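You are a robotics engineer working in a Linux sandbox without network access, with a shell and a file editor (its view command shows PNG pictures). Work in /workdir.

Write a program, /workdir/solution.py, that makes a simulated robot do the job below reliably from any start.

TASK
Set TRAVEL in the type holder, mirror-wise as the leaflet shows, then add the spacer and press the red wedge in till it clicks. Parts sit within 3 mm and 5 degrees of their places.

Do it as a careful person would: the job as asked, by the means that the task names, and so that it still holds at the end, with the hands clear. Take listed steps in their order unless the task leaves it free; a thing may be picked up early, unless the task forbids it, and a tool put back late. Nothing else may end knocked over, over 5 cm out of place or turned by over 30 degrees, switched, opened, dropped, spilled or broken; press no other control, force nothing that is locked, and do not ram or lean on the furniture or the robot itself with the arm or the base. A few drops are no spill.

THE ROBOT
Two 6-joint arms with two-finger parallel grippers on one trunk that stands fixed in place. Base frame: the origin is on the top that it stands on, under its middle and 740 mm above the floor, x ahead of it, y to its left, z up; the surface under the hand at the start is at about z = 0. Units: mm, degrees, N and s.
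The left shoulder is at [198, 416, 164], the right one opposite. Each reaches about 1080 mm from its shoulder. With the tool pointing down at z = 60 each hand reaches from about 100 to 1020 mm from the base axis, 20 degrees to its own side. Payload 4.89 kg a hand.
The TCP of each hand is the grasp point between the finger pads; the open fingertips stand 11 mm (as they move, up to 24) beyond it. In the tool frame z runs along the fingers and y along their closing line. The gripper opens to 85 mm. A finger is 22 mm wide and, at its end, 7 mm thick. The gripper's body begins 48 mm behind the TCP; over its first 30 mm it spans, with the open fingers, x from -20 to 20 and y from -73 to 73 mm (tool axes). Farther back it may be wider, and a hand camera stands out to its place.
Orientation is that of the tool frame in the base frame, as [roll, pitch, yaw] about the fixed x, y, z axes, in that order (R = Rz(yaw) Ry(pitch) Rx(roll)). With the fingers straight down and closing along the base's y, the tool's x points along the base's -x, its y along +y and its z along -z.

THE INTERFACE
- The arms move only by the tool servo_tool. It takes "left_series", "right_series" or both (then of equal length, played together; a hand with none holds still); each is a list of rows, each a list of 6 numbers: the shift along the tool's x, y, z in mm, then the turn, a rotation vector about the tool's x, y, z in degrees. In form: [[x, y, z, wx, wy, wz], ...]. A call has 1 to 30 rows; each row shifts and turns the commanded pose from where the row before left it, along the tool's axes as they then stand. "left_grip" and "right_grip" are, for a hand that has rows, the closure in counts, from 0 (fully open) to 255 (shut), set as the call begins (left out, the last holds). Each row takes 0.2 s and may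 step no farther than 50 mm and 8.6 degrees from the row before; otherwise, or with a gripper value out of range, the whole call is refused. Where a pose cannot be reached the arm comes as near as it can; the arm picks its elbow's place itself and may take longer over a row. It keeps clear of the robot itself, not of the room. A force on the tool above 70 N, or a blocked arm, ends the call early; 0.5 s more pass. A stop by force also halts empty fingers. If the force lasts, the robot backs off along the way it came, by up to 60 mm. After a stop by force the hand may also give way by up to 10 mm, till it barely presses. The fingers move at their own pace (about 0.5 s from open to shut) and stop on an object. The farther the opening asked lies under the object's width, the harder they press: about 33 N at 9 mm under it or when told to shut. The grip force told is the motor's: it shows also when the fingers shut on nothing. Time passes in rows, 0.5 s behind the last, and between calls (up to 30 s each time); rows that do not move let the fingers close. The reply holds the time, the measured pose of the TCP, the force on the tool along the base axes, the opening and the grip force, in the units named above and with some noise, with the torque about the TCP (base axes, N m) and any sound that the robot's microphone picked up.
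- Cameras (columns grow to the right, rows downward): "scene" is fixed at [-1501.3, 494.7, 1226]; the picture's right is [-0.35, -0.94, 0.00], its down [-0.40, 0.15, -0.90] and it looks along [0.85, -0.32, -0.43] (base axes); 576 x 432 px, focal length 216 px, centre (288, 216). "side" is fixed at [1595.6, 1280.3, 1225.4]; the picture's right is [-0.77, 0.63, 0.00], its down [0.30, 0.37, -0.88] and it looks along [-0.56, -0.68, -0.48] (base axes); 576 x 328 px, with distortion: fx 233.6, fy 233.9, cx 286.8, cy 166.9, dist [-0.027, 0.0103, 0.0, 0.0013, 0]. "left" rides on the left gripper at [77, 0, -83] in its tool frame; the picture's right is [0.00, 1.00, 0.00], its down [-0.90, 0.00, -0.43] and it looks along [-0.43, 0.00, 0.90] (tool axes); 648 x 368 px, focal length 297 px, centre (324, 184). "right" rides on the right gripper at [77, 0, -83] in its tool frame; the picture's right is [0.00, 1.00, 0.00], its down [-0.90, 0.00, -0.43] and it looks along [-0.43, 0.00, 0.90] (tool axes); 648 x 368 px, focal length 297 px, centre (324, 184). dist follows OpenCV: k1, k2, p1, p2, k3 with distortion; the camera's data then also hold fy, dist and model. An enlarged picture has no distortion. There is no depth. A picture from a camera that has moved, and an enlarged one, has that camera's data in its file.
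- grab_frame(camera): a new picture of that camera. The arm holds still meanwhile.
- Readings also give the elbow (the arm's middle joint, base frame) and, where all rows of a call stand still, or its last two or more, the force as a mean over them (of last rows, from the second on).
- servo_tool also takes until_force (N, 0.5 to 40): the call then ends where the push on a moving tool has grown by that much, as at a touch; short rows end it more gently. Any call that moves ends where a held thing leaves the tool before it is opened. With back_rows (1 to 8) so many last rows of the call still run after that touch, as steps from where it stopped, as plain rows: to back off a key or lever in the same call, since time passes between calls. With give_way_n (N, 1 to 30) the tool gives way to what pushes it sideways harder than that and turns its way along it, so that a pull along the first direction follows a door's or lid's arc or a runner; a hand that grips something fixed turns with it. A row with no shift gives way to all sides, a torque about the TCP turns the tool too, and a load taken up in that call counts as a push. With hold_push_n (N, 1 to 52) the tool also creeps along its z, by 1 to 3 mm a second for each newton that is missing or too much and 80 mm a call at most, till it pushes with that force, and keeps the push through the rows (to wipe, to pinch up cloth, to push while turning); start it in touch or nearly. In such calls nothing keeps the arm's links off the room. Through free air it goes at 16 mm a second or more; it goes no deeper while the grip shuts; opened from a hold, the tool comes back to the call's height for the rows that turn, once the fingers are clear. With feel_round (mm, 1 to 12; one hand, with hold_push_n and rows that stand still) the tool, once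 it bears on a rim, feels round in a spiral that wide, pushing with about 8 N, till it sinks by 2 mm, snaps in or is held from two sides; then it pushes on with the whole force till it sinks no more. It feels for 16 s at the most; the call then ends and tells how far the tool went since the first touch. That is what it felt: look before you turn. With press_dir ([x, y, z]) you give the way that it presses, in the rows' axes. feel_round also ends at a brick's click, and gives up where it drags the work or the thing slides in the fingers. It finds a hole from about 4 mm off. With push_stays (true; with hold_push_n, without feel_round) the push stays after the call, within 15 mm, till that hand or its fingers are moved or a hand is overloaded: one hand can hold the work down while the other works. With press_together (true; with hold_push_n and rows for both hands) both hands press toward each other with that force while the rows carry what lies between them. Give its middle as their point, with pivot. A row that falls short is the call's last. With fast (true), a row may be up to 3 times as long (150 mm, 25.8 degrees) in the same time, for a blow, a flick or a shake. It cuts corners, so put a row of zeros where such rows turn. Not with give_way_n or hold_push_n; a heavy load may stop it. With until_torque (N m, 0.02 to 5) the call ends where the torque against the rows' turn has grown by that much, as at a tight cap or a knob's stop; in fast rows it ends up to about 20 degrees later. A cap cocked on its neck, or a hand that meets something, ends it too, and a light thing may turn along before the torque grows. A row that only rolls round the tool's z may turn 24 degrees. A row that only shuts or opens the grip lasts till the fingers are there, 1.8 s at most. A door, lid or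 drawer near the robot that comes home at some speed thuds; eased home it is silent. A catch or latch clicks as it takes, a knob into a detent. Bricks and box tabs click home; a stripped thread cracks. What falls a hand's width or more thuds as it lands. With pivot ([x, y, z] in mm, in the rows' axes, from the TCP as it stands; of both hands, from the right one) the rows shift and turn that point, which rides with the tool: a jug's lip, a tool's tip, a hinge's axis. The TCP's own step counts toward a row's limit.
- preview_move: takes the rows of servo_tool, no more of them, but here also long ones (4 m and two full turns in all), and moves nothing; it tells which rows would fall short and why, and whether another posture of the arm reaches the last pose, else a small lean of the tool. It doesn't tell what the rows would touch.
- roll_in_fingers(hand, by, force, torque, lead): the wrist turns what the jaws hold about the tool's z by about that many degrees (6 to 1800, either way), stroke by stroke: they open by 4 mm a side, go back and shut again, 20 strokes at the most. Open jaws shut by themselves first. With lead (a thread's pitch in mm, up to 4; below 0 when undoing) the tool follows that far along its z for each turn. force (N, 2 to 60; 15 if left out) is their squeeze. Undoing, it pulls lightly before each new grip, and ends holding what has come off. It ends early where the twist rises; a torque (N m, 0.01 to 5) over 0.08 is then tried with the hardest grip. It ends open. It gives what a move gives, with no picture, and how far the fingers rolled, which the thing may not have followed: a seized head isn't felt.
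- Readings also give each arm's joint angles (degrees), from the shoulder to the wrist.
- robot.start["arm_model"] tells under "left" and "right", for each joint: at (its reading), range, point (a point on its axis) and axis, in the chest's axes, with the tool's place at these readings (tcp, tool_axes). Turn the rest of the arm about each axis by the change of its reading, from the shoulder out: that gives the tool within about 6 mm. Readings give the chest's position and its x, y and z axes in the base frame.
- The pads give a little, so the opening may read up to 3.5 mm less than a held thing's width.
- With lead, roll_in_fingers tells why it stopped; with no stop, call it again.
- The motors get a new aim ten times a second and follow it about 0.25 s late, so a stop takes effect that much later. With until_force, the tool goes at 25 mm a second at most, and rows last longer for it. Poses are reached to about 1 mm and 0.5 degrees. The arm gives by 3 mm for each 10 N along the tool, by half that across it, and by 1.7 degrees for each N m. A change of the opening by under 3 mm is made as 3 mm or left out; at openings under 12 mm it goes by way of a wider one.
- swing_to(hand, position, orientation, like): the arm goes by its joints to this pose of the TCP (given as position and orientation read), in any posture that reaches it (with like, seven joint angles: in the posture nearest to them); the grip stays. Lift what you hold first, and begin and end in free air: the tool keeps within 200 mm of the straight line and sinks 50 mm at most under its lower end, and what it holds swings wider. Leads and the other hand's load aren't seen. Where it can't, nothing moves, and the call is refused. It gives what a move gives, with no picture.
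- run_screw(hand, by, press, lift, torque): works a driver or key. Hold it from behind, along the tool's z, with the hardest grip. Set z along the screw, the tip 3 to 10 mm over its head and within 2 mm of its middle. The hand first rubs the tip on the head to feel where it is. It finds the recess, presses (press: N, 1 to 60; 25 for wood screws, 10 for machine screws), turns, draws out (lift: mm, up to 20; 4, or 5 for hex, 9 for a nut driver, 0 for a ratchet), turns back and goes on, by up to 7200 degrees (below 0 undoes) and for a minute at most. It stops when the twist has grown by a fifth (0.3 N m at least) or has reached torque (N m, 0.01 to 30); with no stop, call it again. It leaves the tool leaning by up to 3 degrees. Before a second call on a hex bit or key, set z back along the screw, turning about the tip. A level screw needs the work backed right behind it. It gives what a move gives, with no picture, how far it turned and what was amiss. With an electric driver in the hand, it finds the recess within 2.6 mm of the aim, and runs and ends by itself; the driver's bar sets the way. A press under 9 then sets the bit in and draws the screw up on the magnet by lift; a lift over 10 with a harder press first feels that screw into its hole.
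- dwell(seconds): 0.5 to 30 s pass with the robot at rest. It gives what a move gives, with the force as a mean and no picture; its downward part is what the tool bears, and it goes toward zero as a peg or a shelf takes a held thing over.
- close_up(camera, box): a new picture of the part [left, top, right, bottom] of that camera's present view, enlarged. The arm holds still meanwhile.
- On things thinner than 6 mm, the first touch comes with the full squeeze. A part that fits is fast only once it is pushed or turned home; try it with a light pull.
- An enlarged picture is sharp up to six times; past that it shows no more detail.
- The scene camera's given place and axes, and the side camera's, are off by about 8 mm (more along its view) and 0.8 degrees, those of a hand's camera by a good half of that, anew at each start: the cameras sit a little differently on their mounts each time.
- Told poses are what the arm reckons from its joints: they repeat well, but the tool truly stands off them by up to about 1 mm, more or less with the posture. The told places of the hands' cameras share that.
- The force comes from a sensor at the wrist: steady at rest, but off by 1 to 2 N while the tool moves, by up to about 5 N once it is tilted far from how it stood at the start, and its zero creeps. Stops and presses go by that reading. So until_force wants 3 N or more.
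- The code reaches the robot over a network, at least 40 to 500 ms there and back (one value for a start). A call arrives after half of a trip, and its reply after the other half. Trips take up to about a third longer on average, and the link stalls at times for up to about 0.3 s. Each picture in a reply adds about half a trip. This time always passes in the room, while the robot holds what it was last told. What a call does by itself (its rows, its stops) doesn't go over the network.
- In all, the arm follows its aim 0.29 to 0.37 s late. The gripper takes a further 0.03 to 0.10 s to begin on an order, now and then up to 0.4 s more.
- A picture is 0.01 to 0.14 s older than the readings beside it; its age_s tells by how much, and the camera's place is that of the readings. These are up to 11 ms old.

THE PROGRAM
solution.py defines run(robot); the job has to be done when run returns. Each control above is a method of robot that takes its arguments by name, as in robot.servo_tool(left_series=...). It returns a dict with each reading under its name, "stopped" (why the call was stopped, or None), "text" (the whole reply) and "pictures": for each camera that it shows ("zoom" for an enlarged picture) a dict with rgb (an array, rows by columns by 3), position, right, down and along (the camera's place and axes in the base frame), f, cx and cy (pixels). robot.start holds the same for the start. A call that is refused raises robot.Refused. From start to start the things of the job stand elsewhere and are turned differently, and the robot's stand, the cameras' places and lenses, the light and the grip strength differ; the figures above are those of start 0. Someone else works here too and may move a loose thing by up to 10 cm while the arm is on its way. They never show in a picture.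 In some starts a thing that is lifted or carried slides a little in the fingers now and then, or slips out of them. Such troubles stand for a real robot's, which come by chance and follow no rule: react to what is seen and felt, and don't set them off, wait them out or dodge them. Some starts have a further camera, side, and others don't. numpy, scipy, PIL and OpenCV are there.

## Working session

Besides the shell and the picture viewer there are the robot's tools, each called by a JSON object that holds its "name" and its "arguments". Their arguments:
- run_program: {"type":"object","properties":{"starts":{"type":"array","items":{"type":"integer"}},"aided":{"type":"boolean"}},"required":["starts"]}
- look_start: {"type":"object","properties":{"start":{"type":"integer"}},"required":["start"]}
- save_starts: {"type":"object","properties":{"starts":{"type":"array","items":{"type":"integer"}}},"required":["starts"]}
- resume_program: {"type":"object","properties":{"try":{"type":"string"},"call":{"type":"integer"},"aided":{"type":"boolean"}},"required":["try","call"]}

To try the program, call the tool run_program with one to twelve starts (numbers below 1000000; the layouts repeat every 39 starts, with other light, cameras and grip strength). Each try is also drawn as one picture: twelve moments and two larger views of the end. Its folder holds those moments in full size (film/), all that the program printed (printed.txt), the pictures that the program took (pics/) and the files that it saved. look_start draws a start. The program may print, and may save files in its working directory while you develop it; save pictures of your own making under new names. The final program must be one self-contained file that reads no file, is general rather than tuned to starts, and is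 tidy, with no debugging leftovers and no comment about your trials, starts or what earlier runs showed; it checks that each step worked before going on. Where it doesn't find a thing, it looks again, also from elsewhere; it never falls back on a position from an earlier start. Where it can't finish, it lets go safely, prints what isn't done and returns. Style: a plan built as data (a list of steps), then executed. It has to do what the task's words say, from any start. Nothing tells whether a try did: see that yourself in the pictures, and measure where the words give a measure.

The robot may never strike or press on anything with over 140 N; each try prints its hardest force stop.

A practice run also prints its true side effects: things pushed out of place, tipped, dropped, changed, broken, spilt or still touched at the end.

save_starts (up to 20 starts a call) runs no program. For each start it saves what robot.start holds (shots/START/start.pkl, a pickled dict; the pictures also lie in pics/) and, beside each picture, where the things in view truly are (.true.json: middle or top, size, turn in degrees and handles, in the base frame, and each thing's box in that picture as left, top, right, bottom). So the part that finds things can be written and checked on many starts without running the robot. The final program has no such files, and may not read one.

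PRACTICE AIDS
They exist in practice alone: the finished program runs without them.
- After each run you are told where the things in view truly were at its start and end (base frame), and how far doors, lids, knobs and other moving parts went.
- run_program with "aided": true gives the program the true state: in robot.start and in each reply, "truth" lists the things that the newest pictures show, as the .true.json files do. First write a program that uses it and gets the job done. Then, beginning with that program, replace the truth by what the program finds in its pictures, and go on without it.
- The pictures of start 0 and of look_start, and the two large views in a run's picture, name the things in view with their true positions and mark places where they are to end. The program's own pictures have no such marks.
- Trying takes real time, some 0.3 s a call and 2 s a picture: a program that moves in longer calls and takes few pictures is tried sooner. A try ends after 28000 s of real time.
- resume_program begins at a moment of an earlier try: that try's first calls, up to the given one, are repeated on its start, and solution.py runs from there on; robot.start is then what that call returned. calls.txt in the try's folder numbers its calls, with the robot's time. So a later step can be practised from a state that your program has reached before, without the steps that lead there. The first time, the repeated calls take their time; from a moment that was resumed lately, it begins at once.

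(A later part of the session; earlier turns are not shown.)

```bash
cd /workdir; cat src/d_scene.py src/e_arm.py
```

```text
# ---------------------------------------------------------------- what stands on the table

Care = namedtuple('Care', 'reach gap intrusion')
CARES = (Care(8, 1.5, 0), Care(4, 1.2, 25), Care(1, 0.3, 60), Care(-3, 0.3, 60), Care(-7, 0.3, 120), Care(-12, -1, 300))
CELL, MAP_CORNER, TALLEST, FOREARM_CLEAR = 10.0, np.array([-500.0, -700.0]), 300.0, 170.0
CELLS = MAP_CORNER + CELL * np.moveaxis(np.indices((150, 190)), 0, -1)


def grown(hull, margin):
    """A hull's corners with a level margin round them."""
    return np.vstack([hull + (margin * np.cos(a), margin * np.sin(a), 0) for a in np.radians(range(0, 360, 45))])


class Room:
    """The free room over the table: known things as upright boxes, all else as a map of heights."""

    def __init__(self, hulls, table, heights, swings):
        self.table, self.heights, self.swings = table, heights, swings
        boxes = [cv2.minAreaRect(np.float32(hull[:, :2])) for hull in hulls]
        self.axes = np.reshape([turn('z', angle)[:2, :2].T for _, _, angle in boxes], (-1, 2))
        self.middles = (self.axes * np.repeat([box[0] for box in boxes], 2, axis=0).reshape(-1, 2)).sum(1)
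        self.halves = np.ravel([box[1] for box in boxes]) / 2
        self.tops = np.array([hull[:, 2].max() for hull in hulls])

    def apart(self, points):
        """Each point's distance from the known things; negative inside."""
        beside = np.abs(points[:, :2] @ self.axes.T - self.middles) - self.halves
        apart = np.maximum(np.maximum(beside[:, ::2], beside[:, 1::2]), points[:, 2:] - self.tops)
        return apart.min(1, initial=np.inf)

    def gap(self, points):
        """The least distance of the points from the table and the known things, up to 15 mm."""
        low = points[points[:, 2] < self.tops.max(initial=0) + 15]
        return min(self.apart(low).min(initial=15), points[:, 2].min() - self.table)

    def intrusion(self, points):
        """How deep the points reach into room that was not seen to be empty."""
        cells = np.clip(np.round((points[:, :2] - MAP_CORNER) / CELL), 0, np.array(self.heights.shape) - 1)
        return (self.heights[tuple(cells.astype(int).T)] - points[:, 2]).max()

    def margins(self, side, tool, outline, least_reach=-np.inf):
        """How near the arm comes to the robot itself and to known things, and how deep it reaches into unseen room."""
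        joints = joints_for(side, tool)
        if joints[0] > self.swings[side] or np.any(joints != np.clip(joints, *JOINT_RANGE.T)):
            return Care(-np.inf, 0, 0)
        balls, hand = arm_balls(side, joints), apply(tool, outline)
        if (reach := self_margin(side, balls, hand)) < least_reach:
            return Care(reach, 0, 0)
        forearm = balls[FOREARM_BALLS, None] + BALL_RADII[FOREARM_BALLS, None, None] * UNDERSIDE
        forearm = forearm[forearm[..., 2] < FOREARM_CLEAR]
        return Care(reach, self.gap(np.vstack([hand, forearm])), self.intrusion(np.vstack([hand, forearm - 25 * UP])))

    def allows(self, side, tool, opening, care):
        reach, gap, intrusion = self.margins(side, tool, hand_points(round(opening)), care.reach)
        return reach >= care.reach and gap >= care.gap and intrusion <= care.intrusion

    def way_out(self, load, hand):
        """The level shift that takes a load from under or beside other things before it is lifted."""
        for distance in (0, 4, 8, 12):
            shifts = [way for way in grown(np.zeros((1, 3)), distance) if self.apart(load + way).min() > 2.5]
            if shifts:
                return max(shifts, key=lambda way: self.apart(np.vstack([load, hand]) + way).min())
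        return np.zeros(3)

    def hides(self, points, eye):
        toward = (eye - points) / np.linalg.norm(eye - points, axis=1, keepdims=True)
        rays = points[:, None] + np.array([1.5, 4, 8, 13, 19, 26])[:, None] * toward[:, None]
        return (self.apart(rays.reshape(-1, 3)) < -0.2).reshape(rays.shape[:2]).any(1)


class Scene:
    """Where things were last seen.  Spares are the hulls of letters that the word does not need."""

    def __init__(self):
        self.holder, self.places, self.spares, self.pictures = None, {}, [], []
        self.heights = np.full(CELLS.shape[:2], TALLEST)
        self.bare, self.case = np.zeros(CELLS.shape[:2], bool), []

    @property
    def table(self):
        return 0.0 if self.holder is None else self.holder[2, 3] - RIM_HEIGHT

    def holder_hulls(self):
        return [] if self.holder is None else [apply(self.holder, box_corners(*box)) for box in HOLDER_BOXES]

    def part_hulls(self, without=None):
        return [apply(at, part.corners) for part, at in self.places.items() if part is not without]

    def room(self, without=None):
        hulls = self.holder_hulls() + self.part_hulls(without) + self.spares
        return Room(hulls, self.table, self.heights, {side: self.swing(side) for side in MIRROR})

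    def swing(self, side):
        """How far an arm may turn inward: where the table goes on behind it, things may stand in its shoulder's way."""
        behind = CELLS - apply(MIRROR[side], ARM_FOOT)[:2]
        return 5 if self.bare[(behind[..., 0] < -360) & (np.abs(behind[..., 1]) < 300)].sum() > 100 else 180

    def is_set(self, part, at=None, along=4.5):
        """Whether the part, as last seen or at that pose, stands in the channel within so far of its place."""
        at = self.places.get(part) if at is None else at
        return at is not None and any(
            np.all(np.abs(difference(self.holder @ part.place, at @ alike)) < (along, 3, 2.5, 4, 4, 4))
            for alike in part.alike)

    def chart(self):
        """Map how tall unknown things may be: room is empty where the table or the type case shows through it."""
        known = [grown(hull, 8) for hull in self.holder_hulls() + self.part_hulls() + self.spares]
        levels = np.arange(0, TALLEST + 1, 15)
        points = np.stack([np.dstack([CELLS, np.full(CELLS.shape[:2], self.table + z)]) for z in levels], axis=2)
        empty = np.zeros(points.shape[:3], bool)
        empty[..., -1] = True
        for picture in self.pictures:
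            case = cv2.dilate(picture.wooden, None) * picture.silhouette(self.case)
            through = (picture.green + case + picture.silhouette(known) > 0) * picture.past_robot
            pixels = picture.project(points)
            empty |= sample(cv2.erode(through, np.ones((5, 5))), pixels) > 0.5
            self.bare |= sample(picture.green * picture.past_robot, pixels[:, :, 0]) > 0.5
        tall = ndimage.maximum_filter(levels[empty.argmax(2)], 3)
        self.heights = self.table + np.where(tall > 0, tall, -TALLEST)

    def new_things(self, pairs):
        """The middles of unknown things round the holder, from pairs of an earlier and a present picture."""
        grid = apply(self.holder, np.moveaxis(np.mgrid[-110:190:2.5, -80:80:2.5, -36:40:2.5], 0, -1))
        points, room = grid.reshape(-1, 3), self.room()
        known = [grown(hull, 1.5) for hull in self.part_hulls() + self.spares]
        votes = np.zeros(len(points))
        for before, now in pairs:
            changed = now.changes(before, self.holder[2, 3] - 15)
            votes += sample((3 * changed - 2) * now.in_view * (1 - now.silhouette(known)), now.project(points))
        mass = ndimage.gaussian_filter((votes.clip(0) * (room.apart(points) > 0)).reshape(grid.shape[:3]), 2.5)
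        peaks = (mass == ndimage.maximum_filter(mass, 9)) & (mass > 0.4)
        return grid[peaks][np.argsort(-mass[peaks])][:4]

    def free_spots(self, without):
        """Places on the bare table with room round them, the handiest first."""
        points = np.column_stack([CELLS.reshape(-1, 2), np.full(self.bare.size, self.table)])
        room = np.minimum(ndimage.distance_transform_edt(self.bare).ravel() * CELL, self.room(without).apart(points))
        far = np.linalg.norm(points - self.holder[:3, 3], axis=1)
        merit = np.where(room > 40, np.minimum(room, 80) - 0.2 * far, -np.inf)
        spots = []
        while len(spots) < 8 and merit.max() > -np.inf:
            spots.append(points[merit.argmax(), :2])
            merit[np.linalg.norm(points[:, :2] - spots[-1], axis=1) < 70] = -np.inf
        return spots


# ---------------------------------------------------------------- moving

ROW_STEP, ROW_TURN, MOST_ROWS = 36.0, 7.5, 30
TRAVEL_LEVELS = (0, 110, 150, 220, 300, 400)


def in_rows(poses, step=ROW_STEP):
    """The poses after the first, with others put between them so that each is one row from the last."""
    result = []
    for a, b in zip(poses, poses[1:]):
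        six = difference(a, b)
        count = int(max(np.linalg.norm(six[:3]) / step, np.linalg.norm(six[3:]) / ROW_TURN)) + 1
        result += [a @ twist(six * k / count) for k in range(1, count + 1)]
    return result


def way_between(side, start, goal, level):
    """Up to the level, over by the joints, and down."""
    ends = [raised(end, max(level - end[2, 3], 0)) for end in (start, goal)]
    joints = [joints_for(side, end) for end in ends]
    count = int(np.abs(joints[1] - joints[0]).max() / 6) + 2
    over = [tool_at(side, angles) for angles in np.linspace(*joints, count)]
    for tool, height in zip(over, np.linspace(ends[0][2, 3], ends[1][2, 3], count)):
        tool[2, 3] = height
    return in_rows([start] + over + [goal])


def detours(side, start, goal):
    """Ways that lead by a point aside."""
    chance, joints = np.random.default_rng(0), [joints_for(side, end) for end in (start, goal)]
    for _ in range(200):
        aside = tool_at(side, joints[0] + chance.uniform(0.1, 0.9) * (joints[1] - joints[0]))
        aside = shift(*chance.normal(0, 130, 2), chance.uniform(110, 400) - aside[2, 3]) @ aside
        first, second = chance.uniform(0, aside[2, 3], 2)
        yield way_between(side, start, aside, first) + way_between(side, aside, goal, second)


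def safest_way(side, start, goal, danger, climbing):
    """The way with the least danger, and of those the lowest; a detour only where no direct way is safe."""
    direct = [way_between(side, start, goal, level) for level in TRAVEL_LEVELS]
    unavoidable, best, least = 20 + min(3 * (danger(start) + danger(goal)), 300), None, np.inf
    for number, way in enumerate(itertools.chain(direct, detours(side, start, goal))):
        effort = climbing * sum(tool[2, 3] for tool in way)
        costs = itertools.takewhile(lambda cost: cost < least, itertools.accumulate(map(danger, way), initial=effort))
        if len(costs := list(costs)) > len(way):
            best, least, safe = way, costs[-1], costs[-1] - effort < unavoidable
        if safe and number >= len(direct) - 1:
            break
    return best


class Arm:
    """One arm with its gripper and camera.  aim is the pose that it has been told to hold."""

    def __init__(self, robot, side):
        self.robot, self.side = robot, side
        self.correction, self.calibrated, self.sounds = np.zeros(6), False, set()
        self.read(robot.start)
        self.aim = self.tool

    def read(self, reply):
        rotation = Rotation.from_euler('xyz', reply[self.side + '_orientation'], degrees=True)
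        self.tool = pose(rotation.as_matrix(), reply[self.side + '_position'])
        self.force = np.array(reply[self.side + '_wrist_force'])
        self.opening = reply[self.side + '_gripper_width']
        self.sounds.add(str(reply.get('heard')))

    def send(self, poses, opening=None, **options):
        """One call of the servo; gives why it was stopped, if it was."""
        options[self.side + '_series'] = [difference(a, b).tolist() for a, b in zip([self.aim] + poses, poses)]
        if opening is not None:
            options[self.side + '_grip'] = int(np.clip(round(3 * (FULL_OPENING - opening)), 0, 255))
        try:
            reply = self.robot.servo_tool(**options)
        except self.robot.Refused as refusal:
            raise Trouble(f'a move was refused: {refusal}')
        self.read(reply)
        self.aim = self.tool if reply['stopped'] else poses[-1]
        return reply['stopped']

    def follow(self, poses, opening=None, touch=None):
        """Run through the poses; with touch (N), end at a touch and tell whether there was one."""
        for first in range(0, len(poses), MOST_ROWS):
            stopped = self.send(poses[first:first + MOST_ROWS], opening, **({'until_force': touch} if touch else {}))
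            if stopped and touch and 'force on the tool' in stopped:
                return True
            if stopped or not is_near(self.aim, self.tool, 10 if touch else 6, 2.5):
                self.aim = self.tool
                if not stopped:
                    raise OutOfReach('the arm fell short of its aim')
                raise Trouble(stopped) if 'held thing' in stopped else Hindered(stopped)
            self.aim = self.aim @ twist(0.4 * difference(self.aim, self.tool))
        return False

    def line(self, goal, step=ROW_STEP, **options):
        return self.follow(in_rows([self.aim, goal], step), **options)

    def grip(self, opening):
        self.follow([self.aim], opening)

    def travel(self, goal, room, opening=None, load=np.empty((0, 3))):
        """Go to the goal by a way that keeps clear; load is what it holds, in the tool frame."""
        outline, snags = np.vstack([hand_points(round(self.opening)), load]), []
        widens = opening is not None and opening > self.opening + 2

        def danger(tool):
            reach, gap, intrusion = room.margins(self.side, tool, outline)
            return (10 * np.clip(6 + 6 * len(snags) - reach, 0, 100) + 20 * max(8 - gap, 0) + 3 * max(intrusion + 10, 0)
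                    + 300 * sum(np.linalg.norm(difference(tool, snag)) < 30 for snag in snags))

        while len(snags) < 4:
            way = safest_way(self.side, self.aim, goal, danger, 0.02 if len(load) else 0.0001)
            with contextlib.suppress(OutOfReach):
                self.follow(way, None if widens else opening)
                return self.grip(opening) if widens else None
            reached = np.argmin([np.linalg.norm(difference(self.tool, tool)) for tool in way])
            if reached >= len(way) - 2:
                break
            snags.append(way[reached + 1])
            with contextlib.suppress(OutOfReach):
                self.line(way[max(reached - 1, 0)])
        raise OutOfReach('the arm cannot get there')

    def visit(self, view, room):
        """Go as near to that view as the arm can."""
        with contextlib.suppress(OutOfReach):
            self.travel(view, room, FULL_OPENING)

    def look(self):
        data = self.robot.grab_frame(camera=self.side)['pictures'][self.side]
        return Picture(data, self.side, self.correction, self.tool, self.opening)

    def close_up(self, points, margin):
        """An enlarged picture of these points and a margin (mm) round them."""
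        eye = self.tool @ CAMERA_POSE @ twist(self.correction)
        local = apply(np.linalg.inv(eye), points)
        depth = np.maximum(local[:, 2:], 20)
        low = (PICTURE_SIZE / 2 + FOCAL * (local[:, :2] - margin) / depth).min(0)
        high = (PICTURE_SIZE / 2 + FOCAL * (local[:, :2] + margin) / depth).max(0)
        half = PICTURE_SIZE / 2 * np.clip(((high - low) / PICTURE_SIZE).max(), 1 / 6, 1)
        middle = np.clip((low + high) / 2, half, PICTURE_SIZE - half)
        reply = self.robot.close_up(camera=self.side, box=np.r_[middle - half, middle + half].tolist())
        return Picture(reply['pictures']['zoom'], self.side, self.correction, self.tool, self.opening)

    def views_of(self, point, room, count, distances=(200, 300)):
        """Poses from which to see the point, as unlike each other as can be, in the order of the wrist's roll."""
        for care in CARES:
            poses = [looking_at(point, distance, heading, pitch) for distance in distances
                     for pitch in (0, -16, CAMERA_PITCH) for heading in range(0, 360, 30)]
            poses = [tool for tool in poses if room.allows(self.side, tool, FULL_OPENING, care._replace(gap=15))]
            if len(poses) >= count:
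                break
        traits = np.array([np.r_[(point - apply(tool, CAMERA)) / 150, tool[:3, 1] / 2] for tool in poses])
        chosen = [0] if poses else []
        while len(chosen) < min(count, len(poses)):
            chosen.append(cdist(traits, traits[chosen]).min(1).argmax())
        return sorted((poses[k] for k in chosen), key=lambda tool: joints_for(self.side, tool)[5])
```

```bash
cd /workdir; cat src/f_plan.py src/g_look.py
```

```text
# ---------------------------------------------------------------- choosing grips

HOVER = 50.0
FINGER_ROOM = 8.0
STEEPEST_GRIP = 62.0
Grasp = namedtuple('Grasp', 'tool width narrowest cost')
Move = namedtuple('Move', 'side start grasp goal')


def grasp_within(part, approach, closing, limits, asides, cost):
    """The grip from that way whose pads cover most of the part and keep within the (normal, least) limits."""
    axes = np.column_stack([np.cross(closing, approach), closing, approach])
    width = np.ptp(part.corners @ closing)
    aside, depth = (grid.ravel() for grid in np.meshgrid(asides, np.arange(-10, 3.1, 0.25)))
    tcp = part.middle + np.outer(aside, axes[:, 0]) + np.outer(depth - tip_reach(width), approach)
    pad, inner = pad_points(width, 1.0) @ axes.T, (part.inner - part.middle) @ axes
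    cover = ((np.abs(inner[:, 0] - aside[:, None]) < PAD_WIDTH / 2) & (inner[:, 2] < depth[:, None])).mean(1)
    for normal, least in limits:
        cover[tcp @ normal + (pad @ normal).min() < least] = 0
    best = np.argmax(cover + 0.001 * (depth - np.abs(aside)))
    if cover[best] < 0.12:
        return None
    square = any(closing @ face > 0.999 for face in part.closings)
    narrowest = width if square else min(part.width, BODY_DEPTH)
    return Grasp(pose(axes, tcp[best]), width, narrowest, cost + 100 * max(0.3 - cover[best], 0))


@functools.lru_cache(None)
def setting_grasps(part):
    """Grips that leave the pads clear of the rim and of the part before, upright or leaning along the channel."""
    grasps = []
    for lean, side in itertools.product(range(-40, 41, 10), (1, -1)):
        clear = apply(turn('y', max(lean, 0)), (-1, 0, 0))
        limits = [(UP, CHANNEL_DEPTH + 2), (clear, clear @ (part.width / 2, 0, BODY_HEIGHT + RELIEF) + 0.5)]
        grasps.append(grasp_within(part, apply(turn('y', lean), -UP), np.array([0, side, 0]), limits,
                                   np.arange(-15, 15.1, 0.25), abs(lean)))
    return [grasp for grasp in grasps if grasp]


@functools.lru_cache(None)
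def turning_grasps(part, face, onto):
    """Grips that take the part off one face and put it down on the same or a neighbouring one."""
    downs, grasps = np.array([part.faces[face], part.faces[onto]]), []
    limits = [(-down, 2.5 - (part.corners @ down).max()) for down in downs]
    swing = angle_between(*downs) / 2
    for closing in part.closings:
        if swing > 55 or np.abs(downs @ closing).max() > 0.01:
            continue
        for tilt, aside in itertools.product(range(-45, 46, 15), (0, 5, -5, 9, -9)):
            if swing + abs(tilt) < STEEPEST_GRIP:
                approach = apply(twist(np.r_[0, 0, 0, closing * tilt]), downs.sum(0) / np.linalg.norm(downs.sum(0)))
                grasps.append(grasp_within(part, approach, closing, limits, [aside], swing + abs(tilt) + abs(aside)))
    return [grasp for grasp in grasps if grasp]


def pinches(part, at, floors):
    """Grips from any side, square with the part or not, whose pads stay above one of those heights."""
    headings = [np.degrees(np.arctan2(*(at[:2, :3] @ closing)[::-1])) + 90 for closing in part.closings]
    for heading, pitch, floor in itertools.product(headings + list(range(0, 360, 15)), (0, 25, -25, 45, -45), floors):
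        _, closing, approach = tool_pose((0, 0, 0), heading, pitch)[:3, :3].T @ at[:3, :3]
        if np.ptp(part.corners @ closing) < 30:
            for aside in (0, 7, -7):
                skew = min(angle_between(closing, face) for face in part.closings)
                if grasp := grasp_within(part, approach, closing, [(at[2, :3], floor - at[2, 3])], [aside],
                                         2 * skew + abs(pitch) / 2 + abs(aside)):
                    yield grasp


def pressing_poses(point):
    """Poses that put the lowest part of the shut fingertips on the point, with their lean."""
    for lean, heading in itertools.product((0, 15, -15, 30, -30, 45, -45), range(0, 360, 30)):
        tool = tool_pose((0, 0, 0), heading, lean)
        tips = apply(tool, pad_points(0, 1.0))
        yield shift(*(point - tips[tips[:, 2] < tips[:, 2].min() + 0.1].mean(0))) @ tool, abs(lean)


class Planner:
    """Chooses the next move of one part: straight to its place, or first to a free spot for a new grip."""

    def __init__(self, scene, part, side, failures):
        self.scene, self.part, self.failures = scene, part, failures
        self.room, self.spots = scene.room(part), scene.free_spots(part)
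        self.sides = {name: 0 if name == side else 14 for name in MIRROR}
        self.care, self.settings, self.stages = CARES[0], [], {}

    def can_reach(self, side, tool, opening):
        """Whether the hand can come down to that pose, and has not failed there twice."""
        if -tool[2, 2] < np.cos(np.radians(STEEPEST_GRIP)) or abs(tool[2, 1]) > 0.15:
            return False
        misses = [difference(tool, failed) for name, failed in self.failures if name == side]
        return (sum(np.linalg.norm(miss) < 8 for miss in misses) < 2
                and all(self.room.allows(side, raised(tool, height), opening, self.care) for height in (0, HOVER)))

    def can_grip(self, side, at, grasp):
        return self.can_reach(side, at @ grasp.tool, grasp.width + FINGER_ROOM)

    def can_take(self, side, at, grasp):
        """Whether the hand gets at the part there, and the shutting fingers catch nothing else."""
        shut = apply(at @ grasp.tool, hand_points(round(grasp.width - 3)))
        return self.room.gap(shut) > -0.5 and self.can_grip(side, at, grasp)

    def by_cost(self, grasps):
        return sorted(((grasp.cost + extra, side, grasp) for grasp in grasps for side, extra in self.sides.items()),
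                      key=lambda option: option[0])

    def rests(self, face):
        """Poses on the free spots with that face down."""
        return [self.part.resting(self.part.faces[face], *spot, yaw, self.scene.table)
                for spot in self.spots for yaw in range(0, 360, 30)]

    def good_rests(self, face, stops):
        """Those rests from which the part gets to its place with that many more stops."""
        if (face, stops) not in self.stages:
            self.stages[face, stops] = [at for at in self.rests(face) if self.move_from(at, stops)]
        return self.stages[face, stops]

    def move_from(self, at, stops):
        """The first move of a way to the part's place with that many stops, or None."""
        part = self.part
        if stops == 0:
            return next((Move(side, at @ alike, grasp, None) for _, side, grasp in self.settings
                         for alike in part.alike if self.can_take(side, at @ alike, grasp)), None)
        face = part.face_down(at)
        for onto in range(len(part.faces)):
            grasps = turning_grasps(part, face, onto)
            if grasps and (goals := self.good_rests(onto, stops - 1)):
                for _, side, grasp in self.by_cost(grasps):
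                    if self.can_take(side, at, grasp):
                        for goal in goals:
                            if self.can_grip(side, goal, grasp):
                                return Move(side, at, grasp, goal)
        return None

    def move_clear(self, at):
        """A move that takes the part, just as it lies, out of a tight place to a free spot, or None."""
        part, table = self.part, self.scene.table
        floors = [height + self.care.gap + 0.3 for height in (part.lowest(at), table + 8, table + RIM_HEIGHT)
                  if height > part.lowest(at) - 0.1]
        for _, side, grasp in self.by_cost(pinches(part, at, floors)):
            if self.can_take(side, at, grasp) and (goal := self.spot_for(side, grasp, at)) is not None:
                return Move(side, at, grasp, goal)
        return None

    def spot_for(self, side, grasp, at):
        """A pose on a free spot, leaning as this one does, where the part can be left with that grip; or None."""
        level = raised(at, self.scene.table - self.part.lowest(at))
        goals = (shift(*(spot - at[:2, 3]), 0) @ self.part.swivelled(level, yaw)
                 for spot in self.spots for yaw in range(0, 360, 30))
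        return next((goal for goal in goals if self.can_grip(side, goal, grasp)), None)

    def next_move(self):
        at, place = self.scene.places[self.part], self.scene.holder @ self.part.place
        for self.care in CARES:
            options = [option for option in self.by_cost(setting_grasps(self.part))
                       if self.can_grip(option[1], place, option[2])]
            if options:
                self.settings = [option for option in options if option[0] < options[0][0] + 16]
                break
        for self.care in CARES:
            self.stages = {}
            for stops in range(4):
                if move := self.move_from(at, stops):
                    return move
            if self.care is not CARES[0] and self.room.apart(apply(at, self.part.corners)).min() < 25:
                if move := self.move_clear(at):
                    return move
        return None

    def way_down(self, side, grasp, at):
        """A free spot where the part that was taken at that pose can be left again."""
        for self.care in CARES:
            if (goal := self.spot_for(side, grasp, at)) is not None:
                return goal
        raise Trouble('there is no room to put it down')

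    def press(self, point):
        """The hand and the pose with which to press on the point."""
        options = [(lean + extra, side, tool) for tool, lean in pressing_poses(point)
                   for side, extra in self.sides.items()]
        for self.care in CARES:
            for _, side, tool in sorted(options, key=lambda option: option[0]):
                if self.can_reach(side, tool, 0):
                    return side, tool
        raise Trouble('neither hand can get at it')


# ---------------------------------------------------------------- finding things

SURVEY_HEIGHT = 400.0
SURVEY_VIEWS = [tool_pose((x, y, SURVEY_HEIGHT), heading, CAMERA_PITCH) for x, y, heading in (
    (330, 700, 180), (380, 450, 180), (320, 130, 180), (150, 190, 160), (470, 280, 180), (300, 0, 210),
    (430, 600, 230), (150, 720, 230), (400, 200, 120))]
VIEW_BEHIND = PARKED['right'] @ turn('y', 55)
GOOD_FIT, GOOD_HINT, LEGIBLE = 0.65, 0.55, 0.5


class Finder:
    """The two arms, of which one works while the other is parked, and what they find with their cameras."""

    def __init__(self, robot, parts):
        self.arms = {side: Arm(robot, side) for side in MIRROR}
        self.arm, self.scene, self.empty_holder, self.surveyed = self.arms['left'], Scene(), [], False
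        self.parts, self.letters = parts, [part for part in parts if part.outlines]

    def use(self, side):
        if self.arm.side != side:
            self.arm.travel(PARKED[self.arm.side], self.scene.room())
            self.arm = self.arms[side]
        if not self.arm.calibrated:
            self.calibrate([], 0.5)

    def look_from(self, view):
        """A wide picture from there, which also goes into the map."""
        self.arm.visit(view, self.scene.room())
        self.scene.pictures.append(self.arm.look())
        return self.scene.pictures[-1]

    def find_holder(self):
        scene, found = self.scene, []
        for arm in self.arms.values():
            arm.line(raised(arm.aim, SURVEY_HEIGHT - arm.aim[2, 3]))
        self.arms['right'].visit(VIEW_BEHIND, scene.room())
        scene.pictures.append(self.arms['right'].look())
        self.arms['right'].travel(PARKED['right'], scene.room())
        for number, view in enumerate(SURVEY_VIEWS):
            picture = self.look_from(view)
            found += [(score, guess, sighting) for guess, score in holder_guesses(picture) if score > 3
                      for sighting in rim_sightings([picture], guess)]
            if found and number >= 2:
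                break
        else:
            raise Trouble('the holder is not to be seen')
        guess = max(found, key=lambda entry: entry[0])[1]
        sightings = [sighting for _, at, sighting in found if np.linalg.norm(difference(guess, at)) < 40]
        scene.holder = fit_camera(sightings, guess, 30, self.arm.correction)
        scene.chart()
        self.calibrate(sightings, 30)
        self.empty_holder = scene.pictures[-4:]

    def calibrate(self, distant, doubt):
        """Look at the holder from several sides to learn how this hand's camera sits on its mount."""
        def adjust():
            sightings = distant + rim_sightings(pictures, scene.holder)
            if sightings:
                scene.holder = fit_camera(sightings, known, doubt, arm.correction)
            return sum(picture in pictures for picture, _ in sightings)

        arm, scene, known, pictures = self.arm, self.scene, self.scene.holder, []
        for count in (4, 7):
            for view in arm.views_of(known[:3, 3], scene.room(), count):
                self.look_from(view)
                pictures.append(arm.close_up(apply(scene.holder, RIM_CORNERS), 22))
                adjust()
            if adjust() >= 3:
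                arm.calibrated = True
                return scene.chart()
        raise Trouble('the holder does not show clearly enough')

    def survey(self):
        """Look over the table till all the parts are found."""
        scene = self.scene
        for view in SURVEY_VIEWS[1:] + SURVEY_VIEWS[:1]:
            if missing := [part for part in self.parts if part not in scene.places]:
                wide = self.look_from(view)
                if missing[0].outlines:
                    self.read_letters(wide)
                hints = [(part, hint) for part in missing if not part.outlines for hint in self.hints(wide, part)]
                scene.chart()
                for part, (share, point) in hints:
                    if share > GOOD_HINT and part not in scene.places:
                        self.inspect(part, point)
        for part in self.parts:
            if part not in scene.places:
                self.find(part, [])
        for view in self.arm.views_of(np.vstack(scene.case).mean(0), scene.room(), 1, [300]) if scene.case else []:
            self.read_letters(self.look_from(view))
        scene.chart()
        self.surveyed = True

    def find(self, part, near):
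        """Look for a part that is not where it was: first near those points, then everywhere."""
        tried = []
        for point in self.leads(part, near):
            if all(np.linalg.norm(point - other) > 7 for other in tried):
                tried.append(point)
                if self.inspect(part, point):
                    self.read_letters(self.scene.pictures[-1])
                    return self.scene.chart()
        raise Impasse(f'the {part.name} is not to be seen')

    def leads(self, part, near):
        """Points at which the part may be, the likeliest first; the arm looks about for them as they are wanted."""
        scene = self.scene

        def from_views(views):
            for side, view in views:
                self.use(side)
                hints = self.hints(self.look_from(view), part)
                faint.extend(point for share, point in hints if share <= GOOD_HINT)
                yield from (point for share, point in hints if share > GOOD_HINT)

        faint = []
        yield from from_views([(self.arm.side, view) for point in near
                               for view in self.arm.views_of(point, scene.room(), 2, [300])])
        yield from self.changes_at_holder()
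        yield from sorted(faint, key=lambda point: min(np.linalg.norm(point - other) for other in near))[:4]
        faint = []
        yield from from_views(('left', view) for view in SURVEY_VIEWS)
        yield from faint
        for spare in list(scene.spares) if part.outlines else []:
            others = scene.spares = [hull for hull in scene.spares if hull is not spare]
            yield spare.mean(0)
            scene.spares = others + [spare]

    def changes_at_holder(self):
        """Points where something unknown has come to lie on or by the holder since it was empty."""
        self.use('left')
        return self.scene.new_things([(before, self.look_from(before.tool)) for before in self.empty_holder])

    def suggested(self, wide, part, covered=()):
        """Points at which the wide picture's colours suggest such a part, the likeliest first."""
        level = self.scene.table + part.height * 0.7
        return wide.on_level(spots(wide, part, level, [*self.scene.holder_hulls(), *self.scene.part_hulls(), *covered]), level)

    def close_ups(self, wide, points):
        """Those of the points that are in full view, each with a close-up that shows it."""
        pictures = []
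        for point in points:
            around = point + box_corners((-13, -13, -10), (13, 13, 8))
            if wide.shows(around).all():
                if not any(picture.shows(around).all() for picture in pictures):
                    pictures.append(self.arm.close_up(around, 25))
                yield point, max(pictures, key=lambda picture: picture.shows(around).sum())

    def read_letters(self, wide):
        """Note the letters that stand in the type case.  While one of the word's is missing, spares are read again."""
        def apart_from(points, hulls):
            return [hull for hull in hulls if all(np.linalg.norm((hull.mean(0) - point)[:2]) > 13 for point in points)]

        scene, support = self.scene, self.scene.table + CASE_FLOOR
        settled = scene.spares if all(letter in scene.places for letter in self.letters) else []
        in_case = [point for point in self.suggested(wide, self.letters[0], settled)
                   if sample(wide.wooden, wide.project(grown(point[None], 19))).mean() > 0.58]
        for point, picture in self.close_ups(wide, in_case[:20]):
            fits = {part: match_resting([picture], part, point, part.faces[:1], support) for part in self.letters}
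            part = max(fits, key=lambda part: legibility(picture, part, fits[part].at))
            if legibility(picture, part, fits[part].at) > LEGIBLE:
                scene.places.setdefault(part, fits[part].at)
            else:
                part = max(fits, key=lambda part: fits[part].share)
                body = refine([picture], part.body_edges, fits[part].at, (2, 2, 0, 0, 0, 8))
                if body.share < 0.55:
                    continue
                scene.spares = apart_from([point], scene.spares) + [grown(apply(body.at, part.corners), 1.5)]
            scene.case.append(grown(apply(fits[part].at, part.corners), 70))
        scene.spares = apart_from([hull.mean(0) for hull in scene.part_hulls()], scene.spares)

    def hints(self, wide, part):
        """Points where the colours suggest the part, each with how well its shape fits there, the best first."""
        scene, hints = self.scene, []
        for point, picture in self.close_ups(wide, self.suggested(wide, part, scene.spares)[:3]):
            fit = match_resting([picture], part, point, part.faces, scene.table, scene.room().hides)
            hints.append((fit.share, apply(fit.at, part.middle) if fit.share > GOOD_HINT else point))
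        return sorted(hints, key=lambda hint: -hint[0])

    def inspect(self, part, point):
        """Look at the point from several sides, note the part if it is there, and tell whether it is."""
        scene, pictures, hidden = self.scene, [], self.scene.room().hides
        for view in self.arm.views_of(point, scene.room(), 4):
            self.look_from(view)
            pictures.append(self.arm.close_up(point[None], 28))
        if not pictures:
            return False
        on_holder = point[2] > scene.table + RIM_HEIGHT - 5
        fit = best_of(match_resting(pictures, part, point, part.faces, scene.table + support, hidden)
                      for support in ((RIM_HEIGHT - CHANNEL_DEPTH, RIM_HEIGHT) if on_holder else (0, CASE_FLOOR)))
        if fit.share < 0.85:
            fit = best_of([fit, match_tumbled(pictures, part, point, hidden)])
        if found := fit.evidence > 30 and any(self.confirms(picture, part, fit) for picture in pictures):
            scene.places[part] = right_end_up(pictures, part, fit.at)
        return found

    @staticmethod
    def confirms(picture, part, fit):
        face_up = part.outlines and fit.at[2, 2] > 0.9
        return legibility(picture, part, fit.at) > LEGIBLE if face_up else fit.share > GOOD_FIT

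    def resight(self, part, expected, picture=None):
        """Note where the part is if it shows at or close to that pose, and tell whether it does."""
        scene, hidden = self.scene, self.scene.room(part).hides
        picture = picture or self.arm.close_up(apply(expected, part.corners), 10)
        if scene.is_set(part, expected, along=np.inf):
            poses = search([picture], part.edges, [expected], 5, 1.25, scene.holder[:3, :2].T * [[1], [0.4]])
            fit = best_fit([picture], part, [expected] + poses, hidden, (2, 0.5, 0.3, 0, 0, 1), axes=scene.holder[:3, :3])
        else:
            poses = [part.swivelled(expected, yaw) for yaw in range(-15, 16, 5)]
            poses = [expected] + search([picture], part.edges, poses, 7.5, 1.25)[:3]
            fit = best_fit([picture], part, poses, hidden)
            if abs(fit.at[2, 2]) > 0.9:
                fit = fit._replace(at=right_end_up([picture], part, fit.at))
            if part.outlines and (fit.share < 0.9 or not self.confirms(picture, part, fit)):
                other = match_resting([picture], part, apply(expected, part.middle), part.faces, part.lowest(expected), hidden)
                fit = other if other.evidence > fit.evidence + 12 else fit
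        if found := self.confirms(picture, part, fit):
            scene.places[part] = fit.at
        return found
```

```bash
cd /workdir; cat src/h_job.py; cat dev/trace.py dev/drop.py; cat build.sh
```

```text
# ---------------------------------------------------------------- doing the job

SETTING_GAP = 3.0
OVER_SLOT = 36.0
HARDEST_PRESS = 58.0
SQUEEZE = 12.0


class Job(Finder):
    """The skills that the plan is made of."""

    def __init__(self, robot, parts):
        super().__init__(robot, parts)
        self.held, self.working_at, self.failures, self.traces = None, None, [], {}
        self.disturbed, self.checked, self.clicked = False, 0, False

    def attempt(self, name, action):
        """Run the action; print and give the trouble that it meets, if any, and note at which pose that was."""
        self.working_at = None
        try:
            action()
            return None
        except Trouble as trouble:
            print(f'{name}: {trouble}')
            if self.working_at is not None:
                self.failures += [(self.arm.side, self.working_at)] * (2 if isinstance(trouble, Hindered) else 1)
            return trouble

    def planner(self, part):
        return Planner(self.scene, part, self.arm.side, self.failures)

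    def lose(self, part, *points):
        """Forget where the part is, but keep the points near which to look for it."""
        self.scene.places.pop(part, None)
        self.traces[part] = [np.r_[point[:2], self.scene.table + 10] for point in points]

    def expect(self, part, at, what):
        if not self.resight(part, at):
            self.lose(part, at[:3, 3])
            raise Trouble(what)

    def advance(self, part):
        """Move the part one leg of the way to its place."""
        if self.disturbed:
            self.check_row(self.parts.index(part))
        if part not in self.scene.places:
            self.find(part, self.traces[part])
        if self.scene.is_set(part):
            return
        self.checked = min(self.checked, self.parts.index(part))
        if not (move := self.planner(part).next_move()):
            self.lose(part, self.scene.places[part][:3, 3])
            self.failures.clear()
            raise Impasse('no grip will take it to its place')
        self.use(move.side)
        self.pick(part, move.start, move.grasp)
        if move.goal is None:
            self.insert(part, move.grasp)
        else:
            self.put_down(part, move.grasp, move.goal)

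    def carry(self, at):
        """Bring the held part to that pose and note how it sits in the fingers; give the picture and the fit."""
        arm, (part, grasp, taken_from) = self.arm, self.held
        arm.travel(at @ grasp.tool, self.scene.room(part), load=apply(np.linalg.inv(grasp.tool), part.corners))
        self.check_grip()
        at, middle = arm.tool @ np.linalg.inv(grasp.tool), shift(*part.middle)
        picture = arm.close_up(apply(at, part.corners), 32)
        fit = match_held(picture, part, at, arm.tool)
        slid = difference(at @ middle, fit.at @ middle)
        if seen := fit.share > GOOD_FIT and np.linalg.norm(slid[3:]) < 18:
            if np.linalg.norm(slid[:3]) < 2.5 and np.linalg.norm(slid[3:]) < 5:
                slid = np.r_[grasp.tool[:3, 1] * (grasp.tool[:3, 1] @ slid[:3]), 0, 0, 0]
            grasp = grasp._replace(tool=middle @ np.linalg.inv(middle @ twist(slid)) @ grasp.tool)
            self.held = part, grasp, taken_from
        return picture, grasp, seen

    def grips(self):
        return self.held[1].narrowest - 3.6 < self.arm.opening < self.held[1].width + 1.5

    def check_grip(self):
        if not self.grips():
            raise Trouble(f'the fingers are {self.arm.opening:.1f} mm apart: the part is not squarely between them')

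    def pick(self, part, at, grasp):
        arm, opening = self.arm, grasp.width + FINGER_ROOM
        self.working_at = at @ grasp.tool
        arm.travel(raised(self.working_at, HOVER), self.scene.room(), opening)
        self.expect(part, at, 'it is no longer where it was')
        if not is_near(at, self.scene.places[part], 4.5, 6):
            raise Trouble('it has shifted')
        at = self.scene.places[part]
        tool = at @ grasp.tool
        arm.follow(in_rows([arm.aim, raised(tool, HOVER), raised(tool, 30)], 20))
        if arm.line(tool, step=5, touch=5):
            self.lose(part, at[:3, 3])
            raise Trouble('the fingers met something on the way down')
        self.held = part, grasp, at
        arm.grip(grasp.narrowest - SQUEEZE)
        self.check_grip()
        aside = shift(*self.scene.room(part).way_out(apply(at, part.inner), apply(tool, hand_points(round(grasp.width)))))
        arm.follow(in_rows([arm.aim, raised(tool, 3), aside @ raised(tool, 3), aside @ raised(tool, HOVER)], 15))
        self.check_grip()

    def release(self, part, grasp, at):
        """Let go, rise and see that the part stays."""
        self.arm.grip(grasp.width + FINGER_ROOM - 1)
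        self.held, self.scene.places[part] = None, at
        self.arm.line(raised(self.arm.aim, HOVER), step=15)
        self.expect(part, at, 'it did not stay as it was put')

    def put_down(self, part, grasp, at, anyhow=False):
        arm, self.working_at = self.arm, at @ grasp.tool
        _, slid, _ = self.carry(raised(at, HOVER))
        if self.scene.room(part).allows(arm.side, at @ slid.tool, grasp.width + FINGER_ROOM, CARES[2]):
            grasp = slid
        arm.follow(in_rows([arm.aim, raised(at @ grasp.tool, HOVER), raised(at @ grasp.tool, 16)], 20))
        arm.line(raised(at @ grasp.tool, -3), step=2, touch=4)
        if not anyhow and arm.tool[2, 3] > (at @ grasp.tool)[2, 3] + 7:
            raise Trouble('the hand met something before the part stood')
        self.release(part, grasp, at)
        if is_near(at, self.scene.places[part], 2.5, 3):
            self.scene.places[part] = at

    def slot(self, part):
        """Where the part comes to stand, in the holder's frame, behind the one before it."""
        index = self.parts.index(part)
        if index == 0:
            return part.place
        before = self.parts[index - 1]
        seen = apply(np.linalg.inv(self.scene.holder) @ self.scene.places[before], before.middle)
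        return shift(min(seen[0] - before.place[0, 3], 0), 0, 0) @ part.place

    def insert(self, part, grasp):
        """Lower the part into the channel, a little short of its place, and slide it up to the row."""
        arm, is_wedge = self.arm, part is self.parts[-1]
        short = shift(-SETTING_GAP, 0, 0) @ self.slot(part)
        self.working_at = self.scene.holder @ part.place @ grasp.tool
        picture, grasp, seen = self.carry(raised(self.scene.holder @ short, OVER_SLOT))
        if not seen:
            raise Trouble('it has slid too far in the fingers')
        short = short @ grasp.tool
        holder = rim_beside(picture, self.scene.holder)
        along = holder[:3, 0]
        arm.sounds.clear()
        if is_wedge:
            if arm.line(raised(holder @ short, CHANNEL_DEPTH + 3), step=3, touch=5):
                raise Trouble('it met something above the channel')
            self.slide(along, SETTING_GAP + 8)
            start = shift(*(-0.4 * along)) @ arm.aim
        else:
            start = raised(holder @ short, OVER_SLOT - 6)
        self.lower(start, (holder @ short)[2, 3], holder[:3, 1])
        if not is_wedge:
            arm.line(raised(arm.aim, 0.5))
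            self.slide(along, SETTING_GAP + 7 + part.place[0, 3] - self.slot(part)[0, 3])
        self.release(part, grasp, holder @ part.place)

    def slide(self, along, farthest):
        if not self.arm.line(shift(*(farthest * along)) @ self.arm.aim, step=2, touch=4):
            raise Trouble('it did not come up against the row')

    def lower(self, start, floor, across):
        """Go down till the tool is at the floor's height; where the rim is in the way, try a little aside."""
        arm = self.arm
        for aside in (0, 0.6, -0.6, 1.2, -1.2):
            top = shift(*(aside * across)) @ start
            arm.follow(in_rows([arm.aim, raised(arm.aim, top[2, 3] - arm.aim[2, 3]), top], 10))
            arm.line(raised(top, floor - 2.5 - top[2, 3]), step=3, touch=5)
            above = arm.tool[2, 3] - floor
            if above < 7.5:
                return
            if above > CHANNEL_DEPTH + 5:
                break
            start = raised(start, floor + above + 4 - start[2, 3])
        raise Trouble(f'it stopped {above:.0f} mm above the bottom of the channel')

    def check_row(self, count):
        """See that the first so many parts stand in their places."""
        scene, unseen = self.scene, self.parts[:count]
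        self.disturbed = False
        for view in self.arm.views_of(scene.holder[:3, 3], scene.room(), 4):
            if unseen:
                self.arm.visit(view, scene.room())
                picture = self.arm.close_up(apply(scene.holder, RIM_CORNERS), 8)
                unseen = [part for part in unseen
                          if not (self.resight(part, scene.holder @ part.place, picture) and scene.is_set(part))]
        for part in unseen:
            self.lose(part, scene.holder[:3, 3])
        if unseen:
            raise Trouble('not in place: ' + ', '.join(part.name for part in unseen))
        self.checked = count

    def press(self, wedge):
        """Push on the wedge's head with the shut fingers till it clicks."""
        if 'snap' not in self.arm.sounds:
            head = apply(self.scene.places[wedge], (0, 0, wedge.height))
            side, self.working_at = self.planner(wedge).press(head)
            self.use(side)
            arm, tool = self.arm, self.working_at
            arm.travel(raised(tool, HOVER), self.scene.room(), 0)
            self.expect(wedge, self.scene.places[wedge], 'the wedge is no longer in its place')
            tool = shift(*(apply(self.scene.places[wedge], (0, 0, wedge.height)) - head)) @ tool
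            arm.line(raised(tool, 8), step=20)
            arm.sounds.clear()
            idle = arm.force[2]
            for _ in range(30):
                if 'snap' in arm.sounds or abs(arm.force[2] - idle) > HARDEST_PRESS or arm.send([raised(arm.aim, -1.5)]):
                    break
            arm.line(raised(tool, HOVER), step=15)
        self.clicked = 'snap' in self.arm.sounds
        if not self.clicked:
            raise Trouble('it did not click')

    def recover(self):
        """After a trouble: rise clear, and put down whatever is still in the hand."""
        arm = self.arm
        if self.held:
            part, grasp, taken_from = self.held
            self.disturbed = self.disturbed or np.linalg.norm(arm.tool[:2, 3] - self.scene.holder[:2, 3]) < 150
            if not self.grips() and (arm.opening < grasp.width or arm.tool[2, 3] < (taken_from @ grasp.tool)[2, 3] + 5):
                self.let_go()
        arm.line(raised(arm.aim, max(self.scene.table + 110 - arm.aim[2, 3], 0)), step=15)
        if self.held:
            spot = self.planner(part).way_down(arm.side, grasp, taken_from)
            self.put_down(part, grasp, spot, anyhow=True)

    def let_go(self):
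        part, grasp, taken_from = self.held
        self.held = None
        self.lose(part, self.arm.tool[:3, 3], taken_from[:3, 3])
        self.arm.grip(max(self.arm.opening, grasp.width) + FINGER_ROOM - 1)

    def leave(self):
        """Take the hand clear; if it still holds something, first let that down where it is."""
        arm = self.arm
        if self.held:
            with contextlib.suppress(Trouble):
                arm.line(raised(arm.aim, self.scene.table - arm.aim[2, 3]), step=4, touch=5)
            self.let_go()
        arm.line(raised(arm.aim, max(self.scene.table + 150 - arm.aim[2, 3], 0)))


Step = namedtuple('Step', 'name action is_done tries')


def make_plan(job):
    *row, wedge = job.parts

    def setting(part):
        return Step(f'set the {part.name}', lambda: job.advance(part), lambda: job.clicked or job.scene.is_set(part), 30)

    def checking(name, count):
        return Step(name, lambda: job.check_row(count), lambda: job.checked >= count, 4)

    return [
        Step('find the holder', job.find_holder, lambda: job.arms['left'].calibrated, 2),
        Step('find the parts', job.survey, lambda: job.surveyed, 2),
        *[setting(part) for part in row],
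        checking('check the word and the spacer', len(row)),
        setting(wedge),
        Step('press the wedge in till it clicks', lambda: job.press(wedge), lambda: job.clicked, 4),
        checking('check the locked holder', len(job.parts)),
    ]


def run(robot):
    job = Job(robot, make_parts())
    plan, tried = make_plan(job), Counter()
    while (step := next((step for step in plan if not step.is_done()), None)) and tried[step.name] < step.tries:
        trouble = job.attempt(step.name, step.action)
        tried[step.name] += 10 if isinstance(trouble, Impasse) else 1
        if trouble and all(job.attempt('recover', job.recover) for _ in range(4)):
            job.attempt('let go', job.leave)
    job.attempt('take the hands clear', job.leave)
    undone = [step.name for step in plan if not step.is_done()]
    print('Not done: ' + '; '.join(undone) if undone else f'{WORD} is set and the wedge has clicked in.')


# ---- development tracing
import pickle, time, traceback, warnings; warnings.simplefilter("ignore")
LOG=[]; PICS=[]; JOB=[]; T0=time.time()
def note(*a): LOG.append('%6.1f '%(time.time()-T0)+' '.join(str(x) for x in a))
np.set_printoptions(suppress=True,linewidth=200,precision=2)
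_pinit=Picture.__init__
def _rec(self,data,side,correction,tool,opening):
    _pinit(self,data,side,correction,tool,opening); self.n=len(PICS)
    d={k:v for k,v in data.items() if k!='rgb'}; d['png']=cv2.imencode('.png',self.rgb)[1]
    PICS.append(dict(data=d,tool=tool,opening=opening,correction=correction,side='left' if correction is JOB[0].arms['left'].correction else 'right')); note('   pic',self.n,'f',round(self.focal))
Picture.__init__=_rec
def short(x):
    if isinstance(x,Part): return x.name
    if isinstance(x,Picture): return 'pic%d'%x.n
    if isinstance(x,Fit): return 'Fit(%s %.2f %s)'%(short(x.at),x.share,x.evidence)
    if isinstance(x,Grasp): return 'G(%s w%.0f c%.0f)'%(short(x.tool),x.width,x.cost)
    if isinstance(x,np.ndarray) and x.shape==(4,4): return '%s%s'%(x[:3,3].round(1),Rotation.from_matrix(x[:3,:3]).as_euler('xyz',degrees=True).round(1))
    if isinstance(x,(list,tuple)): return '['+','.join(short(y) for y in x[:8])+']'
    if isinstance(x,float): return '%.2f'%x
    return str(x) if not callable(x) else ''
def wrap(owner,name,after=False):
    f=owner[name] if isinstance(owner,dict) else getattr(owner,name)
    def g(*a,**k):
        args=' '.join(short(x) for x in a if not isinstance(x,(Finder,Planner,Arm,Scene)))
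        if not after: note(name,args)
        r=f(*a,**k)
        if after: note('  ',name,args,'->',short(r))
        return r
    if isinstance(owner,dict): owner[name]=g
    else: setattr(owner,name,g)
for n in 'advance pick insert put_down release press check_row recover leave lose'.split(): wrap(Job,n)
for n in 'find inspect read_letters'.split(): wrap(Finder,n)
wrap(Scene,'new_things',True)
for n in 'hints resight'.split(): wrap(Finder,n,True)
wrap(Planner,'next_move',True); wrap(globals(),'rim_in',True); wrap(globals(),'fit_camera',True)
_mh=match_held
def match_held(picture,part,at,tool):
    f=_mh(picture,part,at,tool); note('   held',short(picture),part.name,'%.2f'%f.share,difference(at@shift(*part.middle),f.at@shift(*part.middle)))
    H=JOB[0].scene.holder
    if np.linalg.norm(at[:2,3]-H[:2,3])<75:
        note('   rim',difference(H,rim_beside(picture,H)))
    return f
_conf=Finder.confirms
def conf(picture,part,fit):
    r=_conf(picture,part,fit); H=JOB[0].scene.holder
    note('     confirms',short(picture),part.name,short(fit),'leg %.2f'%legibility(picture,part,fit.at) if part.outlines else '',r,difference(H@part.place,fit.at) if np.linalg.norm(fit.at[:3,3]-H[:3,3])<70 else ''); return r
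Finder.confirms=staticmethod(conf)
_send=Arm.send
def send(self,poses,opening=None,**o):
    r=_send(self,poses,opening,**o); job=JOB[0]; extra=''
    if job.held and job.scene.holder is not None:
        part,grasp,_=job.held; d=difference(job.scene.holder@part.place,self.tool@np.linalg.inv(grasp.tool))
        if np.linalg.norm(d[:3])<45: extra='slot %s'%d[:3]
    note('     send',self.side,len(poses),'open',opening,o,'->',short(self.tool),'miss',difference(poses[-1],self.tool)[:3].round(1),'F',self.force,'w',self.opening,extra,r or '',self.sounds-{'None'} or '')
    return r
Arm.send=send
_att=Job.attempt
SNAPS={}; CALLS=[0]
def snapshot():
    j=JOB[0]; sc=j.scene; nm=lambda d:{p.name:v for p,v in d.items()}
    SNAPS[CALLS[0]]=pickle.dumps(dict(holder=sc.holder,places=nm(sc.places),spares=sc.spares,case=sc.case,heights=sc.heights,bare=sc.bare,pictures=[p.n for p in sc.pictures],side=j.arm.side,
        arms={s:(a.correction,a.calibrated,a.aim,a.sounds) for s,a in j.arms.items()},traces=nm(j.traces),flat={k:getattr(j,k) for k in ('failures','surveyed','checked','clicked')}))
def restore(j,run,call):
    d=pickle.load(open('/workdir/runs/%s/trace.pkl'%run,'rb')); s=pickle.loads(d['snaps'][call]); sc=j.scene; P={p.name:p for p in j.parts}; CALLS[0]=call
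    sc.holder,sc.spares,sc.case,sc.heights,sc.bare=[s[k] for k in 'holder spares case heights bare'.split()]
    sc.places={P[k]:v for k,v in s['places'].items()}; j.traces={P[k]:v for k,v in s['traces'].items()}; j.__dict__.update(s['flat']); j.arm=j.arms[s['side']]
    for k,a in j.arms.items(): a.correction[:],a.calibrated,a.aim,a.sounds=s['arms'][k]
    for n in s['pictures']:
        e=d['pics'][n]; data=dict(e['data']); data['rgb']=cv2.imdecode(data.pop('png'),1); sc.pictures.append(Picture(data,e['side'],j.arms[e['side']].correction,e['tool'],e['opening']))
class Counted:
    def __init__(s,r): s.r=r
    def __getattr__(s,k):
        v=getattr(s.r,k)
        if k in ('start','Refused'): return v
        def g(**a): CALLS[0]+=1; return v(**a)
        return g
def attempt(self,name,action):
    if not JOB[0].held: snapshot()
    note('STEP',name,'call',CALLS[0])
    def act():
        try: action()
        except Trouble as e: note('TROUBLE',name,e); raise
    return _att(self,name,act)
Job.attempt=attempt
_jinit=Job.__init__
def jinit(self,*a):
    JOB.append(self); _jinit(self,*a)
    if 'RESUME' in globals(): restore(self,*RESUME)
Job.__init__=jinit
_run=run
def run(robot):
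    try: _run(Counted(robot))
    except Exception: note(traceback.format_exc()); print(traceback.format_exc()[-700:])
    finally:
        open('log.txt','w').write('\n'.join(LOG)); sc=JOB[0].scene
        pickle.dump(dict(snaps=SNAPS,pics=PICS,holder=sc.holder,places={p.name:a for p,a in sc.places.items()},spares=sc.spares,heights=sc.heights,bare=sc.bare),open('trace.pkl','wb'))
        print('%d pics %.0fs swing %d'%(len(PICS),time.time()-T0,sc.swing('right')))


# ---- development: forced drops
_follow=Arm.follow; _carry=Job.carry; DROP=dict(on=False,n=0,rng=None)
def carry(self,at):
    if DROP['rng'] is None: DROP['rng']=np.random.default_rng(int(abs(self.scene.holder[0,3])*1e4))
    DROP['on']=DROP['n']<4 and DROP['rng'].random()<0.36 and not DROP.get('rec')
    try: return _carry(self,at)
    finally: DROP['on']=False
Job.carry=carry
def follow(self,poses,opening=None,touch=None):
    if DROP['on'] and len(poses)>1:
        DROP['on']=False; DROP['n']+=1; rng=DROP['rng']; part,grasp,_=JOB[0].held
        cut=int(np.clip(rng.choice([len(poses)-1,len(poses)-2,len(poses)-3,len(poses),0,1,rng.integers(len(poses))]),0,len(poses)))
        if cut: _follow(self,poses[:cut])
        note('FORCED DROP',part.name,cut,len(poses),short(self.tool)); print('forced',part.name,self.tool[:3,3].round())
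        self.send(poses[cut:cut+3] or [self.aim],grasp.width+8); self.send([self.aim],grasp.narrowest-SQUEEZE)
        raise Trouble('dropped')
    return _follow(self,poses,opening,touch)
Arm.follow=follow
#!/bin/bash
# ./build.sh [dev/trace.py [RUN CALL]]
cd /workdir; cat src/*.py $1 > solution.py; [ -n "$2" ] && echo "RESUME=('$2',$3)" >> solution.py; python -m py_compile solution.py && echo built
```

```bash
cd /workdir; free -m; nproc; cat /sys/fs/cgroup/memory.max /sys/fs/cgroup/memory.events /sys/fs/cgroup/memory.peak 2>/dev/null; ulimit -a | head -20; df -h /workdir /tmp; du -sh runs
```

```text
               total        used        free      shared  buff/cache   available
Mem:            3984         367        3409          13         445        3617
Swap:              0           0           0
2
real-time non-blocking time  (microseconds, -R) unlimited
core file size              (blocks, -c) 0
data seg size               (kbytes, -d) unlimited
scheduling priority                 (-e) 0
file size                   (blocks, -f) unlimited
pending signals                     (-i) 15873
max locked memory           (kbytes, -l) 8192
max memory size             (kbytes, -m) unlimited
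open files                          (-n) 20000
pipe size                (512 bytes, -p) 8
POSIX message queues         (bytes, -q) 819200
real-time priority                  (-r) 0
stack size                  (kbytes, -s) 8192
cpu time                   (seconds, -t) unlimited
max user processes                  (-u) 15873
virtual memory              (kbytes, -v) unlimited
file locks                          (-x) unlimited
Filesystem      Size  Used Avail Use% Mounted on
/dev/vda        252G  9.4G   72G  12% /
/dev/vda        252G  9.4G   72G  12% /
7.8G	runs
```

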